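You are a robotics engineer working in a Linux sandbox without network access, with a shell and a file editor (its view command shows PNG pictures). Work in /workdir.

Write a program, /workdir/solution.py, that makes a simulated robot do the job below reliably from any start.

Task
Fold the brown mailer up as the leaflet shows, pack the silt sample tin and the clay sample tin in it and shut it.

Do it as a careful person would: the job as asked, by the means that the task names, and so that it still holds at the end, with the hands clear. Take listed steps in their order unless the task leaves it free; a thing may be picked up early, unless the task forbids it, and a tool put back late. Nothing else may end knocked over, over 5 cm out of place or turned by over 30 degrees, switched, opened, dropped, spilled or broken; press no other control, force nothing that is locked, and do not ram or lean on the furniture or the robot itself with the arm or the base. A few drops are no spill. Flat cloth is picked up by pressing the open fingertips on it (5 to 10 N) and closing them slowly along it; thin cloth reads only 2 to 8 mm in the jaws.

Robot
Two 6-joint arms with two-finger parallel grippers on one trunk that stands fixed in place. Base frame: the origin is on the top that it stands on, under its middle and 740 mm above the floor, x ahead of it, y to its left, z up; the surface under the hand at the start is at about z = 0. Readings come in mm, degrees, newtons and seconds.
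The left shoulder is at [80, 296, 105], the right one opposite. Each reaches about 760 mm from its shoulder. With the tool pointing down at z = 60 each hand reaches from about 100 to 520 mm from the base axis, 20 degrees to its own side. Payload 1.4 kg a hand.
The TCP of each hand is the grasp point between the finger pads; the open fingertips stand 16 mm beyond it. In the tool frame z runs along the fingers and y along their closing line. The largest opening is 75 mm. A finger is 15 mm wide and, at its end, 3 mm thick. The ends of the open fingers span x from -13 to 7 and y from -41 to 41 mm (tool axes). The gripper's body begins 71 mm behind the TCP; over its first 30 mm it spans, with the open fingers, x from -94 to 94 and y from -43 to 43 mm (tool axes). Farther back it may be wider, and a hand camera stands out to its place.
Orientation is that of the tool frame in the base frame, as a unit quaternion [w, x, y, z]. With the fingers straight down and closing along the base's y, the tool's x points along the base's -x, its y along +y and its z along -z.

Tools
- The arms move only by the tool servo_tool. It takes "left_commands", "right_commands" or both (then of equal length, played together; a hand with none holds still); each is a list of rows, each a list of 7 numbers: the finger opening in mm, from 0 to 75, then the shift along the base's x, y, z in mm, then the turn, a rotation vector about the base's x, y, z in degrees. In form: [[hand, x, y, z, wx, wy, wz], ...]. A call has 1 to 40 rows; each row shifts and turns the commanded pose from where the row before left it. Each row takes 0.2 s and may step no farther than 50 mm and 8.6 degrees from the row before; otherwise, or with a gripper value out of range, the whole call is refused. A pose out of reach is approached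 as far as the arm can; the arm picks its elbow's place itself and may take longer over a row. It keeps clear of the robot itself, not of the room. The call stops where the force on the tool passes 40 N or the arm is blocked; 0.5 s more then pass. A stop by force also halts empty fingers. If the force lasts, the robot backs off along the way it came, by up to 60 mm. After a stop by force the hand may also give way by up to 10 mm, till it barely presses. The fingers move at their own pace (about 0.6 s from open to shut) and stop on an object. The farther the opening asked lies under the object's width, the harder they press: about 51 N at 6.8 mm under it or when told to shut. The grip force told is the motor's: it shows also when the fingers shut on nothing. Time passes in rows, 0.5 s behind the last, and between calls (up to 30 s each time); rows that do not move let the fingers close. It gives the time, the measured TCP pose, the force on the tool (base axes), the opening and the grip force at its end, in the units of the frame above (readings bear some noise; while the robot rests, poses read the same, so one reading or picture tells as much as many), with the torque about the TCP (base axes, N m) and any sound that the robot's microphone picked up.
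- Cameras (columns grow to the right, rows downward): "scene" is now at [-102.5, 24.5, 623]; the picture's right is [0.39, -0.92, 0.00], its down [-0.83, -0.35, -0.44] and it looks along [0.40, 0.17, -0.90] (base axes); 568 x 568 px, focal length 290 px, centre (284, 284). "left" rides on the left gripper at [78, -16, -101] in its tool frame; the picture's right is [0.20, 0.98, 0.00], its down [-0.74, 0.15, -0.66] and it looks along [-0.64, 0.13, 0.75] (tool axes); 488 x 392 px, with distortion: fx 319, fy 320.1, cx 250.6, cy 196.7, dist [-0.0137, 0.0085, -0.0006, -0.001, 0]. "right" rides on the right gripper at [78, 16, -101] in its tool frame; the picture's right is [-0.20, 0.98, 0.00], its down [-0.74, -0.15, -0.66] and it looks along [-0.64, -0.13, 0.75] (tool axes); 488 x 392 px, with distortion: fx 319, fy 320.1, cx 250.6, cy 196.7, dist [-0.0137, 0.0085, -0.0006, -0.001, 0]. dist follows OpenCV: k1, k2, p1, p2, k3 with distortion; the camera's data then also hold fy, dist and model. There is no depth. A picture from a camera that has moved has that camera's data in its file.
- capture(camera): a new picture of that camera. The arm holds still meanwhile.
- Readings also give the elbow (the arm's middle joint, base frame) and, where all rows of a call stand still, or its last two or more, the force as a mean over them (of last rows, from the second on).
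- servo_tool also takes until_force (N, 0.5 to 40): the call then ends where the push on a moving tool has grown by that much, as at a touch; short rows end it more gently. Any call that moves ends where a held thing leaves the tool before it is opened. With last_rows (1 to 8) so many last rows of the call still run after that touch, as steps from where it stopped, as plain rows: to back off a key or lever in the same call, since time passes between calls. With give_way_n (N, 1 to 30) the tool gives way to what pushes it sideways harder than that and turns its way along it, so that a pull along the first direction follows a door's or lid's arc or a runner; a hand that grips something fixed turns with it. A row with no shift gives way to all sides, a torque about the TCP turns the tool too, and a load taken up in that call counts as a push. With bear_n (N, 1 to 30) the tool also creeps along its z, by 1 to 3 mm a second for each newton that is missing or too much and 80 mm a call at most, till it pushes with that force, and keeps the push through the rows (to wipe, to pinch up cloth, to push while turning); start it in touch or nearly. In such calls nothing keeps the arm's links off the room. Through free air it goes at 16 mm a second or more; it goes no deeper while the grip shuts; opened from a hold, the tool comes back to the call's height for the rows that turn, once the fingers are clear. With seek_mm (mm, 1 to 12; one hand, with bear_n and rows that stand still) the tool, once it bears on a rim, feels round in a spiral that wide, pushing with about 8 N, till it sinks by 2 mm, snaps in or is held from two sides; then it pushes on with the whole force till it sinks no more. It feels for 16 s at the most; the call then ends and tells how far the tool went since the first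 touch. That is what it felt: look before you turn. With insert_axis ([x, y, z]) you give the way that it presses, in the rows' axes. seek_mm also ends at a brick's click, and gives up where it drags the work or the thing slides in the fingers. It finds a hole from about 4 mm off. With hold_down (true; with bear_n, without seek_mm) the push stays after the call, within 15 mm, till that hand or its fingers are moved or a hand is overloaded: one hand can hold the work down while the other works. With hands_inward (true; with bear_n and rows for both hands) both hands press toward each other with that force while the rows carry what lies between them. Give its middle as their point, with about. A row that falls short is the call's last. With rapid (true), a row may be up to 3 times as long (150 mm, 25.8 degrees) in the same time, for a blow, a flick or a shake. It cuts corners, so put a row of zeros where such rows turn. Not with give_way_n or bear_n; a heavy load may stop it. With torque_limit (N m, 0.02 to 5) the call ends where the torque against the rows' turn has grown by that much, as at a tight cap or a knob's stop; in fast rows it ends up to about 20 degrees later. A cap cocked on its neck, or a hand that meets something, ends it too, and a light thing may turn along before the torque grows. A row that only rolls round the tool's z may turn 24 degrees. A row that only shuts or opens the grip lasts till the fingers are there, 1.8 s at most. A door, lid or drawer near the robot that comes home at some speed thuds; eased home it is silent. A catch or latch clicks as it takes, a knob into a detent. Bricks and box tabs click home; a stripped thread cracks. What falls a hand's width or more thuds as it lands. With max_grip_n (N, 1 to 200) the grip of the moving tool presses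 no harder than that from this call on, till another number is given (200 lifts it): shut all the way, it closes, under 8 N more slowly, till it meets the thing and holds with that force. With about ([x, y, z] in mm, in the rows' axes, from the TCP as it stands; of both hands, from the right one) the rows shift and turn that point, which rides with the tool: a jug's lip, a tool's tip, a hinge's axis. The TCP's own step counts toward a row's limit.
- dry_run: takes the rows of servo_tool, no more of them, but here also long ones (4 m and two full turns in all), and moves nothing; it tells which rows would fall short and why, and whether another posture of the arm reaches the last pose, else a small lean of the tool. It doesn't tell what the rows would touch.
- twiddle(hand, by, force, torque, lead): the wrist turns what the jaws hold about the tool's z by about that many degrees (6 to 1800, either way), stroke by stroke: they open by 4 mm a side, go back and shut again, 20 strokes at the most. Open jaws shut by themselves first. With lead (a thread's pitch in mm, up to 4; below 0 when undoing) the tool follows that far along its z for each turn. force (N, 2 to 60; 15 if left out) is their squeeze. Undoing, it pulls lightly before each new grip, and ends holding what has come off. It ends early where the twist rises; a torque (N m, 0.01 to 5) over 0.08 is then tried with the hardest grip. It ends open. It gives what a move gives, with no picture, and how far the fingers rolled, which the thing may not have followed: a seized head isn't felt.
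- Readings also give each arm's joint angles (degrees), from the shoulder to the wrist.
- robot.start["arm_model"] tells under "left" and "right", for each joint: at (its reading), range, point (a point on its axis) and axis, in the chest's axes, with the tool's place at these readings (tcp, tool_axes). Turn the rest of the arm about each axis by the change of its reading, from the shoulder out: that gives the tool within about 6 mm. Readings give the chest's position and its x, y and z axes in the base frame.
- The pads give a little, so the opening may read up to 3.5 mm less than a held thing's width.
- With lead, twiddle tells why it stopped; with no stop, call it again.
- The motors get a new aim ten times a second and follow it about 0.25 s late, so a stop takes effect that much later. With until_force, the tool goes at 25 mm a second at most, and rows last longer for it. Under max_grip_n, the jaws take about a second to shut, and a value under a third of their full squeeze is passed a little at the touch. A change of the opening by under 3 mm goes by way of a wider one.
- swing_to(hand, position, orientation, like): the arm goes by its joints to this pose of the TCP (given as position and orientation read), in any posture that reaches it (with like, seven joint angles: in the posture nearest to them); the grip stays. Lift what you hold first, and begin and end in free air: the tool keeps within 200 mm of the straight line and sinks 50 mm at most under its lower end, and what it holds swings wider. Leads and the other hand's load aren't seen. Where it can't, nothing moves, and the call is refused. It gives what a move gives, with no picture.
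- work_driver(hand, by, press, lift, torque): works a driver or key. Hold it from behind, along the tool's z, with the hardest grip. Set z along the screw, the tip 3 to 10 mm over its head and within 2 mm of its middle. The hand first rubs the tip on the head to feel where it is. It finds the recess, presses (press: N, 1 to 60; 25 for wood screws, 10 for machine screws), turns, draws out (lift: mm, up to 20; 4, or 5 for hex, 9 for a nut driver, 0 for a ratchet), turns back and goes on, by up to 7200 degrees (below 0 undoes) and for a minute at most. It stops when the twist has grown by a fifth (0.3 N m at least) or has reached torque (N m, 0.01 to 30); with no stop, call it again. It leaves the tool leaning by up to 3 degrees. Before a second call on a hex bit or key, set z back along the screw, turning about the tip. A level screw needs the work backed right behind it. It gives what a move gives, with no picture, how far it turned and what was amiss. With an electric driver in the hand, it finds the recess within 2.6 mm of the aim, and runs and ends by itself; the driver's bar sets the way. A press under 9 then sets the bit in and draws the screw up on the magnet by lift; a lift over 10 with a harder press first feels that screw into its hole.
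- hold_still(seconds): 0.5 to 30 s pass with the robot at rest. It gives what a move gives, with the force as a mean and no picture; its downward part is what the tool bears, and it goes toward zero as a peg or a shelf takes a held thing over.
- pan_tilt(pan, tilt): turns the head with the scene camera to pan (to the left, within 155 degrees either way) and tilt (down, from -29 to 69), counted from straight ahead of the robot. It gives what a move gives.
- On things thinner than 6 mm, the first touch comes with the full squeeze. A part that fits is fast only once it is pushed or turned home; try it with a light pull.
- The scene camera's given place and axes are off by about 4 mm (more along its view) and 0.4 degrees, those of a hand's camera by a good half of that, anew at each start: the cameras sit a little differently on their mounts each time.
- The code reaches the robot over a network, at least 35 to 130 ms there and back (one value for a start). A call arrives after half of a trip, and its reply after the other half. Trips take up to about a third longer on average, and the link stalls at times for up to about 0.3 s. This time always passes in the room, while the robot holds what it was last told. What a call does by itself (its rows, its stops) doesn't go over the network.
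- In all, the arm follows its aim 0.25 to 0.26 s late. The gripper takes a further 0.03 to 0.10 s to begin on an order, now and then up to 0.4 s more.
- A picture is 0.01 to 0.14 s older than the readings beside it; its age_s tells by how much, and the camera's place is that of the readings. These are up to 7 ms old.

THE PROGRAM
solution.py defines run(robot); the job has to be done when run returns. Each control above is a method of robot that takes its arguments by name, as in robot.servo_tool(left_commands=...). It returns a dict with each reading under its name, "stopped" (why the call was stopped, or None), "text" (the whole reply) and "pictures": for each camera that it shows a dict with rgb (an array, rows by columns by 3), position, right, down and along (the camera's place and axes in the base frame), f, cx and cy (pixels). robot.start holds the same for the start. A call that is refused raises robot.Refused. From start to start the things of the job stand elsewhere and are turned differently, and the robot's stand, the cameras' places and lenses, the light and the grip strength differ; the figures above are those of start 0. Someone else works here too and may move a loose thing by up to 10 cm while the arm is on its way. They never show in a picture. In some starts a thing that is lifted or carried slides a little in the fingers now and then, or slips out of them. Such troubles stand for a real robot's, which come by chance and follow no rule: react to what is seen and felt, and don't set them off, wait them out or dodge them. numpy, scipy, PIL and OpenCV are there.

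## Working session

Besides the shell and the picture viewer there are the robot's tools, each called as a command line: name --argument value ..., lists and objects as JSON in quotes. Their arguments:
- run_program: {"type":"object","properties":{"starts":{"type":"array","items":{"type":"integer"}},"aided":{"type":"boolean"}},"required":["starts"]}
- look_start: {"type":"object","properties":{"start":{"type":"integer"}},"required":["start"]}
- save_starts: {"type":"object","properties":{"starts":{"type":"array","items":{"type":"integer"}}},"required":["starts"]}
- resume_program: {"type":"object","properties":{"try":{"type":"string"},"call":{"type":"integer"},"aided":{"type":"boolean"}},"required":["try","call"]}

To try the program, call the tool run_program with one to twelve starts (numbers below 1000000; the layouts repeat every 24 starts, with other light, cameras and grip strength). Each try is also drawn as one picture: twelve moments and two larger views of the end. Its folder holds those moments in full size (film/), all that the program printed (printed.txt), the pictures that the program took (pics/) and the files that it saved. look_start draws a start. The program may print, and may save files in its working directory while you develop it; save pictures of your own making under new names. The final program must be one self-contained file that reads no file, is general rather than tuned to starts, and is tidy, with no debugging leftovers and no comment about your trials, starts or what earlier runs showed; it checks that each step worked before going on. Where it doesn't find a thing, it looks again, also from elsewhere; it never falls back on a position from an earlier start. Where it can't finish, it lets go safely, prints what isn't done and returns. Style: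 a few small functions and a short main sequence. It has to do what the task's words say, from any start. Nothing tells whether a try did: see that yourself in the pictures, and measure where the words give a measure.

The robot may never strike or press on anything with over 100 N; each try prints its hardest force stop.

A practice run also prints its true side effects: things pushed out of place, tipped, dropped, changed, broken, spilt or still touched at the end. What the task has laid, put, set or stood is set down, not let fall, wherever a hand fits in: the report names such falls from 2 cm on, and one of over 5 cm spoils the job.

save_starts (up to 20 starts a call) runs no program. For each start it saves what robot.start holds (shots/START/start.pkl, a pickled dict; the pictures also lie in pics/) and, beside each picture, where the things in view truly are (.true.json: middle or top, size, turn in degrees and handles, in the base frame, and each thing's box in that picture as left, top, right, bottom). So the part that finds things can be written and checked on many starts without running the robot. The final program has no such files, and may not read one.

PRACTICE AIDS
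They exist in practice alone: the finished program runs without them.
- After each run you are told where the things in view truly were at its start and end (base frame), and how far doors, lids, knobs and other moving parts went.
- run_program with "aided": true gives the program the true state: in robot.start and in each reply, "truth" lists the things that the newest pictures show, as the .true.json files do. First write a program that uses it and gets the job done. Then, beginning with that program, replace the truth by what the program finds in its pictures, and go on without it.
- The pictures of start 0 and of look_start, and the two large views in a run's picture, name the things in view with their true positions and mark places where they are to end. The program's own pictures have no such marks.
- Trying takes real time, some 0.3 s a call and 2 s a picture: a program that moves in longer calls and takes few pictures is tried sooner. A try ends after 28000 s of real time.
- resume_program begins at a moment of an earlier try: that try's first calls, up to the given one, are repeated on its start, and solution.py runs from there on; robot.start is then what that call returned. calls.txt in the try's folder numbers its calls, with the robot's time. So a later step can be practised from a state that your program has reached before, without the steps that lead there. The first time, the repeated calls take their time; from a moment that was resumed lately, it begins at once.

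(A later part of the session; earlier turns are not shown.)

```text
truly, at the start (base frame, mm): brown mailer middle [158.0, 119.0, 2.0], turned 103.0 degrees; silt sample tin middle [8.0, -101.0, 12.0], turned -104.0 degrees; brown mailer inside top [154.0, 119.0, 3.0], turned 103.0 degrees; clay sample tin middle [16.0, 486.0, 12.0], turned 4.0 degrees; brown mailer right front ear middle [212.0, 243.0, 2.0], turned to -0.0 degrees (shut 90.0, open 0.0); brown mailer front wall middle [237.0, 138.0, 2.0], turned to 0.0 degrees (shut 90.0, open 0.0); brown mailer right outer wall middle [132.0, 232.0, 2.0], turned to -0.0 degrees (shut 90.0, open 0.0); brown mailer right wall top middle [125.0, 262.0, 2.0], turned to 0.0 degrees (shut 90.0, open 0.0); brown mailer right inner wall middle [118.0, 292.0, 2.0], turned to 0.0 degrees (shut 90.0, open 0.0); brown mailer left front ear middle [261.0, 32.0, 2.0], turned to -0.0 degrees (shut 90.0, open 0.0); brown mailer left inner wall middle [198.0, -53.0, 2.0], turned to 0.0 degrees (shut 90.0, open 0.0); brown mailer left wall top middle [191.0, -24.0, 2.0], turned to 0.0 degrees (shut 90.0, open 0.0); brown mailer right back ear middle [56.0, 207.0, 2.0], turned to 0.0 degrees (shut 90.0, open 0.0); brown mailer left outer wall middle [184.0, 6.0, 2.0], turned to -0.0 degrees (shut 90.0, open 0.0); brown mailer back wall middle [79.0, 101.0, 2.0], turned to -0.0 degrees (shut 90.0, open 0.0); brown mailer left back ear middle [105.0, -4.0, 2.0], turned to 0.0 degrees (shut 90.0, open 0.0)
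truly, at the end (base frame, mm): brown mailer middle [213.0, 45.0, 2.0], turned -86.0 degrees; silt sample tin middle [209.0, 71.0, 15.0], turned -17.0 degrees; brown mailer inside top [217.0, 45.0, 3.0], turned -86.0 degrees; clay sample tin middle [215.0, 16.0, 15.0], turned 156.0 degrees; brown mailer left lid wing middle [259.0, 145.0, 110.0], turned to 0.2 degrees (shut 90.0, open 0.0); brown mailer tuck flap middle [243.0, 47.0, 170.0], turned to 68.2 degrees (shut 90.0, open 0.0); brown mailer left wall top middle [207.0, 130.0, 57.0], turned to 80.9 degrees (shut 90.0, open 0.0); brown mailer lid middle [267.0, 49.0, 109.0], turned to 1.3 degrees (shut 90.0, open 0.0); brown mailer left inner wall middle [207.0, 126.0, 31.0], turned to 98.2 degrees (shut 90.0, open 0.0); brown mailer right lid wing middle [252.0, -28.0, 110.0], turned to 95.0 degrees (shut 90.0, open 0.0); brown mailer right wall top middle [220.0, -40.0, 57.0], turned to 80.4 degrees (shut 90.0, open 0.0); brown mailer back wall middle [267.0, 49.0, 29.0], turned to 89.5 degrees (shut 90.0, open 0.0); brown mailer right inner wall middle [219.0, -37.0, 31.0], turned to 98.8 degrees (shut 90.0, open 0.0); brown mailer front wall middle [159.0, 41.0, 29.0], turned to 90.5 degrees (shut 90.0, open 0.0)
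truly, parts that move: brown mailer right front ear turns from 90 (shut) to 0 (open) degrees: -0 at the start, -69.5 to 159 on the way, 89.5 at the end; brown mailer front wall turns from 90 (shut) to 0 (open) degrees: 0 at the start, -0.2 to 158.1 on the way, 90.5 at the end; brown mailer right outer wall turns from 90 (shut) to 0 (open) degrees: -0 at the start, -0 to 90.6 on the way, 89.6 at the end; brown mailer right wall top turns from 90 (shut) to 0 (open) degrees: 0 at the start, -0.1 to 86.7 on the way, 80.4 at the end; brown mailer right inner wall turns from 90 (shut) to 0 (open) degrees: 0 at the start, 0 to 105.8 on the way, 98.8 at the end; brown mailer left front ear turns from 90 (shut) to 0 (open) degrees: -0 at the start, -39.2 to 162.2 on the way, 89.5 at the end; brown mailer left inner wall turns from 90 (shut) to 0 (open) degrees: 0 at the start, 0 to 108.1 on the way, 98.2 at the end; brown mailer left wall top turns from 90 (shut) to 0 (open) degrees: 0 at the start, -1.1 to 82.2 on the way, 80.9 at the end
trouble 3 139 NoWay('no free way is found for the left arm') ['lay_blank:1331', 'push_blank:1302', 'park:925']  @73,161,-142
trouble 13 604 Trouble('the flap panel does not stay folded') ['fold_lid:1789', 'check:1555'] front=90 back=90 flap=67 lfea=90 lbea=90 lwa=90 lri=81 lli=98 rfea=90 rbea=90 rwi=95 rwa=90 rri=80 rli=99 @214,42,-86
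trouble 13 623 Trouble('the flap panel does not stay folded') ['fold_lid:1789', 'check:1555'] front=90 back=90 flap=68 lfea=90 lbea=90 lwa=90 lri=81 lli=98 rfea=90 rbea=90 rwi=95 rwa=90 rri=80 rli=99 @214,45,-86
trouble 13 642 Trouble('the flap panel does not stay folded') ['fold_lid:1789', 'check:1555'] front=90 back=90 flap=68 lfea=90 lbea=90 lwa=90 lri=81 lli=98 rfea=90 rbea=90 rwi=95 rwa=90 rri=80 rli=99 @213,45,-86
FAILED 13 Trouble(Trouble('the flap panel does not stay folded')) ['persist:1834'] front=90 back=90 flap=68 lfea=90 lbea=90 lwa=90 lri=81 lli=98 rfea=90 rbea=90 rwi=95 rwa=90 rri=80 rli=99 @213,45,-86

start 32: the program ran to its end; ended at 500 s after 312 calls; force stops 0; side effects: none; picture: runs/080_start32/film.png
truly, at the start (base frame, mm): brown mailer middle [150.0, 152.0, 2.0], turned 84.0 degrees; silt sample tin middle [86.0, -136.0, 12.0], turned 38.0 degrees; brown mailer inside top [147.0, 152.0, 3.0], turned 84.0 degrees; clay sample tin middle [164.0, 529.0, 12.0], turned 160.0 degrees; brown mailer right front ear middle [242.0, 251.0, 2.0], turned to -0.0 degrees (shut 90.0, open 0.0); brown mailer front wall middle [231.0, 143.0, 2.0], turned to 0.0 degrees (shut 90.0, open 0.0); brown mailer right inner wall middle [170.0, 328.0, 2.0], turned to 0.0 degrees (shut 90.0, open 0.0); brown mailer right wall top middle [167.0, 298.0, 2.0], turned to 0.0 degrees (shut 90.0, open 0.0); brown mailer right outer wall middle [163.0, 267.0, 2.0], turned to -0.0 degrees (shut 90.0, open 0.0); brown mailer right back ear middle [83.0, 269.0, 2.0], turned to 0.0 degrees (shut 90.0, open 0.0); brown mailer left front ear middle [218.0, 35.0, 2.0], turned to -0.0 degrees (shut 90.0, open 0.0); brown mailer back wall middle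 [69.0, 161.0, 2.0], turned to -0.0 degrees (shut 90.0, open 0.0); brown mailer left outer wall middle [138.0, 37.0, 2.0], turned to -0.0 degrees (shut 90.0, open 0.0); brown mailer left inner wall middle [131.0, -24.0, 2.0], turned to 0.0 degrees (shut 90.0, open 0.0); brown mailer left wall top middle [134.0, 6.0, 2.0], turned to 0.0 degrees (shut 90.0, open 0.0); brown mailer right lid wing middle [0.0, 266.0, 2.0], turned to 0.0 degrees (shut 90.0, open 0.0)
truly, at the end (base frame, mm): brown mailer middle [90.0, 8.0, 2.0], turned -82.0 degrees; silt sample tin middle [225.0, -405.0, 12.0], turned 38.0 degrees; brown mailer inside top [94.0, 9.0, 3.0], turned -82.0 degrees; clay sample tin middle [164.0, 529.0, 12.0], turned 160.0 degrees; brown mailer left lid wing middle [199.0, 121.0, 85.0], turned to 0.3 degrees (shut 90.0, open 0.0); brown mailer tuck flap middle [260.0, 31.0, 143.0], turned to 0.0 degrees (shut 90.0, open 0.0); brown mailer right lid wing middle [220.0, -71.0, 89.0], turned to 19.1 degrees (shut 90.0, open 0.0); brown mailer lid middle [212.0, 24.0, 84.0], turned to 1.0 degrees (shut 90.0, open 0.0); brown mailer right back ear middle [175.0, -90.0, 22.0], turned to 0.1 degrees (shut 90.0, open 0.0); brown mailer left back ear middle [146.0, 125.0, 22.0], turned to 0.1 degrees (shut 90.0, open 0.0); brown mailer right inner wall middle [114.0, -168.0, 2.0], turned to -0.0 degrees (shut 90.0, open 0.0); brown mailer right wall top middle [110.0, -137.0, 2.0], turned to -0.0 degrees (shut 90.0, open 0.0); brown mailer right outer wall middle [106.0, -107.0, 2.0], turned to 0.0 degrees (shut 90.0, open 0.0); brown mailer left inner wall middle [67.0, 184.0, 2.0], turned to 0.0 degrees (shut 90.0, open 0.0); brown mailer back wall middle [162.0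, 18.0, 23.0], turned to 49.9 degrees (shut 90.0, open 0.0); brown mailer left wall top middle [71.0, 154.0, 2.0], turned to -0.0 degrees (shut 90.0, open 0.0)
truly, parts that move: brown mailer right front ear turns from 90 (shut) to 0 (open) degrees: -0 at the start, -0 to 0.2 on the way, 0.1 at the end; brown mailer front wall turns from 90 (shut) to 0 (open) degrees: 0 at the start, -0.1 to 0.2 on the way, 0 at the end; brown mailer right inner wall turns from 90 (shut) to 0 (open) degrees: 0 at the start, -0.6 to 0.2 on the way, -0 at the end; brown mailer right wall top turns from 90 (shut) to 0 (open) degrees: 0 at the start, -0.3 to 0 on the way, -0 at the end; brown mailer right outer wall turns from 90 (shut) to 0 (open) degrees: -0 at the start, -0 to 0.2 on the way, 0 at the end; brown mailer right back ear turns from 90 (shut) to 0 (open) degrees: 0 at the start, 0 to 0.1 on the way, 0.1 at the end; brown mailer left front ear turns from 90 (shut) to 0 (open) degrees: -0 at the start, -0 to 0.1 on the way, 0 at the end; brown mailer back wall turns from 90 (shut) to 0 (open) degrees: -0 at the start, -0.1 to 94 on the way, 49.9 at the end
trouble 6 281 Trouble('an arm fell short') ['raise_front:1632', 'slide_forward:1619', 'stroke:965'] back=50 rwi=19 @90,8,-82
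trouble 6 296 Trouble('an arm fell short') ['raise_front:1632', 'slide_forward:1619', 'stroke:965'] back=50 rwi=19 @90,8,-82
trouble 6 306 Trouble('an arm fell short') ['raise_front:1632', 'slide_forward:1617', 'approach:958'] back=50 rwi=19 @90,8,-82
FAILED 6 Trouble(Trouble('an arm fell short')) ['persist:1834'] back=50 rwi=19 @90,8,-82
```

```bash
cd /workdir/runs; grep -h "as far as\|fell short\|short" 080_*/trace.txt | grep -v TROUBLE | grep -v FAILED | cut -c1-330 | head -30; grep -n "as far as" -B2 -A2 080_start24/calls.txt | cut -c1-500 | head -20
```

```text
220    ! push_blank<lay_blank<prise_wing<lift_lid<persist ["right hand out of reach, approached as far as the arm can: row 4 (row 4: the arm would meet the robot's body; short by 4.0 mm and 0.0 degrees)"]
231    ! push_blank<lay_blank<prise_wing<lift_lid<persist ["right hand out of reach, approached as far as the arm can: row 4 (row 4: the arm would meet the robot's body; short by 4.0 mm and 0.0 degrees)"]
242    ! push_blank<lay_blank<prise_wing<lift_lid<persist ["right hand out of reach, approached as far as the arm can: row 7 (row 7: the arm would meet the robot's body; short by 3.0 mm and 0.0 degrees)"]
280    ! stroke<slide_forward<raise_front<persist ["left hand out of reach, approached as far as the arm can: row 1 (row 1: the arm would meet the robot's body; short by 9.0 mm and 0.0 degrees)"]
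295    ! stroke<slide_forward<raise_front<persist ["left hand out of reach, approached as far as the arm can: row 2 (row 2: the arm would meet the robot's body; short by 9.0 mm and 0.0 degrees)"]
310    ! stroke<slide_forward<raise_front<persist ["left hand out of reach, approached as far as the arm can: row 2 (row 2: the arm would meet the robot's body; short by 7.0 mm and 0.0 degrees)"]
311    ! pin<pin_down<lift_lid<persist ["left hand out of reach, approached as far as the arm can: row 1 (row 1: the arm would meet the robot's body; short by 6.0 mm and 1.0 degrees)"]
341    ! pin<pin_down<lift_lid<persist ["left hand out of reach, approached as far as the arm can: row 1 (row 1: the arm would meet the robot's body; short by 5.0 mm and 1.0 degrees)"]
101    ! push_blank<lay_blank<persist ["left hand out of reach, approached as far as the arm can: row 30 (row 30: the arm would meet the robot's body; short by 5.0 mm and 0.0 degrees)"]
281    ! stroke<slide_forward<raise_front<persist ["left hand out of reach, approached as far as the arm can: row 1 (row 1: the arm would meet the robot's body; short by 4.0 mm and 0.0 degrees)"]
296    ! stroke<slide_forward<raise_front<persist ["left hand out of reach, approached as far as the arm can: row 1 (row 1: the arm would meet the robot's body; short by 11.0 mm and 0.0 degrees)"]
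306    ! travel<reach<approach<slide_forward<raise_front<persist ["left hand out of reach, approached as far as the arm can: row 14 (row 14: the arm would meet the robot's body; short by 6.0 mm and 2.0 degrees)"]
204    ! pin<pin_down<lift_lid<persist ["left hand out of reach, approached as far as the arm can: row 3 (row 3: the arm would meet the robot's body; short by 6.0 mm and 1.0 degrees)"]
167    ! pin<pin_down<lift_lid<persist ["left hand out of reach, approached as far as the arm can: row 1 (row 1: the arm would meet the robot's body; short by 4.0 mm and 1.0 degrees)"]
165    ! land<pin<pin_down<lift_lid<persist ["left hand out of reach, approached as far as the arm can: row 3 (row 3: the arm would meet the robot's body; short by 3.0 mm and 0.0 degrees)"]
195    ! land<pin<pin_down<lift_lid<persist ["left hand out of reach, approached as far as the arm can: row 1 (row 1: the arm would meet the robot's body; short by 3.0 mm and 0.0 degrees)"]
336    ! land<pin<pin_down<lift_lid<persist ["left hand out of reach, approached as far as the arm can: row 1 (row 1: the arm would meet the robot's body; short by 3.0 mm and 0.0 degrees)"]
```

```bash
cd /workdir; ls; wc -l src/*.py; ls runs | tail -20; cat src/h_steps.py
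```

```text
dev
pics
runs
shots
solution.py
src
start0
  205 src/a_geometry.py
  105 src/b_things.py
  256 src/c_vision.py
  208 src/d_rig.py
  200 src/e_room.py
  358 src/f_blank.py
  210 src/g_strokes.py
  301 src/h_steps.py
 1843 total
079_start0
079_start1
079_start14
079_start18
079_start2
079_start3
079_start4
079_start6
080_start24
080_start25
080_start27
080_start28
080_start31
080_start32
080_start34
080_start35
080_start36
080_start38
080_start39
080_start40
# ---------------------------------------------------------------- the steps

def expect(job, angles):
    job.mailer = job.mailer.but(angles)


def check(job, panel, least, angles):
    """Looks which of the angles the panel is at, and makes sure that it is folded far enough."""
    job.look(**{panel: angles})
    if job.mailer[panel] < least:
        raise Trouble(f'the {panel} panel does not stay folded')


def play_stroke(job, hand, ways):
    job.approach(hand, ways[0])
    job.stroke(hand, ways[1:])


def pin_down(job, tip, axes, push):
    """The left hand presses the blank on the table."""
    pin = Way(tip, axes, 0, push).of('left')
    job.approach('left', pin.moved(Z * 45, push=(0, 0, 0)))
    job.rig.pin('left', *job.placed('left', [pin]))


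def prise(job, ways):
    """Gives the shift with which the fingertips met the table."""
    job.approach('right', ways[0].moved(Z * 45))
    shift = job.rig.land('right', *job.placed('right', ways[:1]))
    job.stroke('right', ways[1:], shift)
    return shift


def prise_wing(job):
    """Raises the lid's right wing a little, to lift the lid by."""
    lay_blank(job)
    pin_down(job, vec(-48, 150, 3), aim(180, 19, -60), (6, 0, -22))
    ways = prise_ways(vec(77, 168, 0), 0, 43, -90, 10, .35, 50)
    shift = prise(job, ways)
    job.stroke('right', [replace(ways[-1], push=(0, 0, 0), step=8).moved(X * 10), ways[0].moved(Z * 55, step=15)])
    job.lift('left')
    expect(job, {'right wing': 20})
    return shift * Z


def lift_lid(job):
    """Brings the back wall halfway up, with the lid."""
    if job.mailer['right wing']:
        job.look(back=range(0, 80, 4))
    shift = 0
    if job.mailer['back'] < 8:
        expect(job, {'back': 0})
        shift = prise_wing(job)
    pin_down(job, vec(-25, -2, 3), aim(210, 19, -32), (0, 2, -18))
    ways = lid_lift_ways(job.mailer['back'])
    job.approach('right', ways[0].moved(Z * 45))
    job.stroke('right', [ways[0].moved(Z * 10, step=15), *ways], shift)
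    job.lift('left')
    job.park('right')
    expect(job, {'back': 45, 'right wing': 22})
    check(job, 'back', 33, range(0, 80, 4))


def slide_forward(job, goal=(230, -25, -90), slack=(12, 18, 6)):
    """Makes room in front of the blank. Of each hand one finger pushes the back wall's foot and the other keeps
    the base from tipping."""
    push = Way(vec(75, 27, 7), aim(0, 25, 0), 56)
    clear = push.moved(Y * -11, step=12)
    for _ in range(3):
        if job.mailer.is_near(goal, slack):
            return
        for hand in SIDE:
            job.approach(hand, clear.moved(Z * 40))
        for hand in SIDE:
            job.stroke(hand, [clear, push])
        poses = np.linspace(job.mailer.pose, goal, int(norm(job.mailer.misses(goal)) / 7) + 2)
        job.rig.play({hand: [(job.rig.command(hand, push.of(hand).placed(job.mailer.at(pose).frame)), push.gap)
                             for pose in poses] for hand in SIDE})
        job.mailer = job.mailer.at(goal).but({'back': 43})
        for hand in SIDE:
            job.stroke(hand, [clear, clear.moved((0, -4, 40), step=15)])
        job.park('right')
        job.look()
    raise Trouble('the blank does not slide forward')


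def raise_front(job):
    slide_forward(job)
    pin_down(job, vec(-41, 28, 3), aim(135, 25, 60), (0, -5, -24))
    ways = prise_ways(vec(-25, -54, 0), -90, 54.5, 90, 17, .15, 40)
    shift = prise(job, ways)
    job.stroke('right', [replace(ways[-1], push=(0, 0, 0), step=8).moved((0, -16, 8)), ways[0].moved((0, -4, 25))])
    job.look()
    job.stroke('right', front_ways(11), shift * Z)
    job.lift('left', 75)
    job.park(*SIDE)
    expect(job, {'front': 91, 'left front ear': -33, 'right front ear': -33})
    job.look(front=range(0, 111, 10))
    if job.mailer['front'] < 70:
        expect(job, {'left front ear': 0, 'right front ear': 0})
        raise Trouble('the front wall does not come up')


def take_hold(job, hand, u, lean):
    """Grips the front wall."""
    grip = front_grip(u, lean)
    for _ in range(3):
        off = 6 if job.mailer['back'] > 70 else 0
        above = grip.moved((22 * np.tan(np.radians(lean)), -off, 55), gap=56)
        job.approach(hand, above)
        job.stroke(hand, [grip.moved(-off * Y, gap=56, step=12), grip.moved(-Y, stay=1)])
        if 1 < job.rig.opening(hand) < 7:
            return grip
        job.let_go(hand, 56)
        job.park(hand)
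    raise Trouble('the front wall is not felt in the fingers')


def carry(job, hand, grip, goal, push):
    """Slides the gripped mailer to the goal (x, y, yaw) and holds it down there."""
    job.mailer = job.mailer.at(goal)
    job.stroke(hand, [grip.moved(Z * 2, step=12), replace(grip, push=-push * Z)])
    job.look()


def pose_for(hand, x, y, yaw):
    return (x, y, yaw) if hand == 'right' else (x, -y, -180 - yaw)


def release(job, holder):
    job.park(OTHER[holder])
    job.let_go(holder)
    job.park(holder)


def raise_back(job):
    carry(job, 'right', take_hold(job, 'right', 25, 0), (162, 10, -90), 5)
    release(job, 'right')
    job.look(back=range(30, 101, 5))
    pin_down(job, vec(-155, 10, 3), aim(180, 20, 90), (0, 2, -24))
    play_stroke(job, 'right', back_ways(min(job.mailer['back'], 80)))
    job.lift('left', 75)
    job.park(*SIDE)
    expect(job, {'back': 90, 'left back ear': -18, 'right back ear': -18})
    check(job, 'back', 80, range(30, 111, 5))


def straighten(job, hand):
    """Makes sure that the back wall is upright."""
    for _ in range(3):
        job.look(back=range(56, 101, 4))
        if job.mailer['back'] > 83:
            return
        play_stroke(job, hand, upright_ways(job.mailer['back']))
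        expect(job, {'back': 88})
    raise Trouble('the back wall does not stay upright')


def fold_ears(job, hand):
    holder, back, front = OTHER[hand], f'{hand} back ear', f'{hand} front ear'
    carry(job, holder, take_hold(job, holder, 40, 30), pose_for(hand, 168, 15, -90), 12)
    for ear, ways, angles in ((back, BACK_EAR_OVER, {back: 50}), (back, BACK_EAR_HOME, {back: 92, 'back': 74}),
                              (front, FRONT_EAR_HOME, {front: 90})):
        if job.mailer[ear] < angles[ear]:
            play_stroke(job, hand, ways)
            expect(job, angles)
    straighten(job, hand)
    if job.mailer[f'{hand} wing'] > 10:
        play_stroke(job, hand, wing_back_ways())
        expect(job, {f'{hand} wing': -3})
    release(job, holder)
    for ear in (back, front):
        check(job, ear, 80, range(-45, 51, 12))


def lock_side(job, hand):
    holder, wall, rim, lining = OTHER[hand], f'{hand} wall', f'{hand} rim', f'{hand} lining'
    if job.mailer[wall] < 25 or not job.mailer.is_near(pose_for(hand, 215, 0, -62), (25, 25, 8)):
        grip = take_hold(job, hand, 25, 0)
        carry(job, hand, grip, pose_for(hand, 225, 0, -62), 5)
        if job.mailer[wall] < 25:
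            job.stroke(hand, tumble_ways(grip))
            expect(job, {wall: 32})
        job.let_go(hand)
    ways = SIDE_UP_AGAIN if job.mailer[lining] else SIDE_UP
    job.approach(hand, ways[0])
    job.stroke(holder, [replace(take_hold(job, holder, 40, 30), push=-15 * Z)])
    locked = job.rig.clicks + 2
    play_stroke(job, hand, ways)
    expect(job, {wall: 52, rim: 55, lining: 63})
    job.stroke(hand, LINING_DOWN)
    for gap in (9, 8.2, 7.4, 6.6, 5.5):
        if job.rig.clicks < locked:
            job.stroke(hand, tab_ways(gap))
    job.stroke(hand, SIDE_LEAVE)
    if job.rig.clicks < locked:
        raise Trouble(f'the {hand} side wall is not heard to lock')
    expect(job, {wall: 90, rim: 81, lining: 99})
    release(job, holder)


def put_in(job, hand, u):
    """Sets the held tin down in the mailer at u."""
    entry = Way(vec(190, -10, 78), aim(0, 0, 0))
    down = Way(vec(-SIDE[hand] * u, -3, GRIP_HEIGHT + CARD), entry.axes)
    job.approach(hand, entry)
    if holds_tin(job, hand):
        job.stroke(hand, [down.moved(Z * 69, step=20), down.moved(Z * 11, step=20), replace(down, step=4, stay=.4),
                          replace(down, gap=56, stay=.8), down.moved(Z * 76, gap=56, step=20),
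                          replace(entry, gap=56, step=25)])
    job.park(hand)


def loose_tins(job):
    return [foot for foot in job.tins if (np.abs(job.mailer.frame.into(foot)) > (70, 40, FAR)).any()]


def pack_tins(job):
    for _ in range(16):
        job.tins = loose_tins(job)
        job.look()
        search_tins(job, job.mailer.frame.p)
        loose = loose_tins(job)
        if not loose:
            job.tins = []
            return job.park(*SIDE)
        taking = job.best_of([option for hand in SIDE for option in grip_options(hand, loose[0])])
        first = job.mailer.frame.into(min(job.tins, key=lambda foot: norm(foot - job.mailer.frame.p)))[0]
        if not taking:
            move_aside(job, loose[0])
        elif pick_up(job, *taking):
            put_in(job, taking[0], 28 * SIDE[taking[0]] if len(loose) == 2 else first - 56 * np.sign(first))
    raise Trouble('a sample tin does not stay in the fingers')


def fold_lid(job, hand):
    holder = OTHER[hand]
    carry(job, holder, take_hold(job, holder, 40, 30), pose_for(hand, 215, 45, -86), 12)
    for panel, ways, angle in (('flap', flap_ways(), 66), (f'{hand} wing', wing_ways(), 96)):
        if job.mailer[panel] < 45:
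            play_stroke(job, hand, ways)
            expect(job, {panel: angle})
    release(job, holder)
    for panel in ('flap', f'{hand} wing'):
        check(job, panel, 45, (0, 15, 30))


def shut_lid(job):
    play_stroke(job, 'right', shut_ways())
    expect(job, {'lid': 90, 'flap': 90})
    job.park('right')
    check(job, 'lid', 85, range(0, 91, 10))


STEPS = (('finding the blank', survey), ('learning the arms', learn_errors), ('moving the tins aside', clear_table),
         ('laying the blank ready', lay_blank), ('learning the arms there', learn_errors),
         ('lifting the lid', lift_lid), ('raising the front wall', raise_front), ('raising the back wall', raise_back),
         ('folding the right ears', fold_ears, 'right'), ('folding the left ears', fold_ears, 'left'),
         ('locking the right side', lock_side, 'right'), ('locking the left side', lock_side, 'left'),
         ('packing the tins', pack_tins),
         ('folding the flap and right wing', fold_lid, 'right'), ('folding the left wing', fold_lid, 'left'),
         ('shutting the lid', shut_lid))


def withdraw(job):
    """Sets down or lets go whatever the hands are at, parks them and looks where the mailer has got to."""
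    for hand in SIDE:
        with suppress(Trouble, job.rig.robot.Refused):
            if holds_tin(job, hand):
                here = job.rig.here(hand)
                job.rig.follow(hand, [here.moved(Z * (GRIP_HEIGHT - here.tip[2]))], until_force=10)
            if job.rig.here(hand).tip[2] < 170:
                job.let_go(hand, max(40, job.rig.gap[hand]))
    for hand in (*SIDE, *SIDE):
        with suppress(Trouble, job.rig.robot.Refused):
            job.park(hand)
    if job.mailer:
        with suppress(Trouble):
            job.look()


def persist(job, step, *arguments, tries=5):
    """Does a step, beginning it afresh when it goes wrong."""
    for left in reversed(range(tries)):
        try:
            return step(job, *arguments)
        except (Trouble, job.rig.robot.Refused) as trouble:
            withdraw(job)
            if not left:
                raise Trouble(trouble) from None


def run(robot):
    job = Job(robot)
    for number, (_, *step) in enumerate(STEPS):
        try:
            persist(job, *step)
        except Trouble as trouble:
            print(f'Stopped because {trouble}. Not done:', ', '.join(name for name, *_ in STEPS[number:]))
            return
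    print('The mailer is folded, packed and shut.')
```

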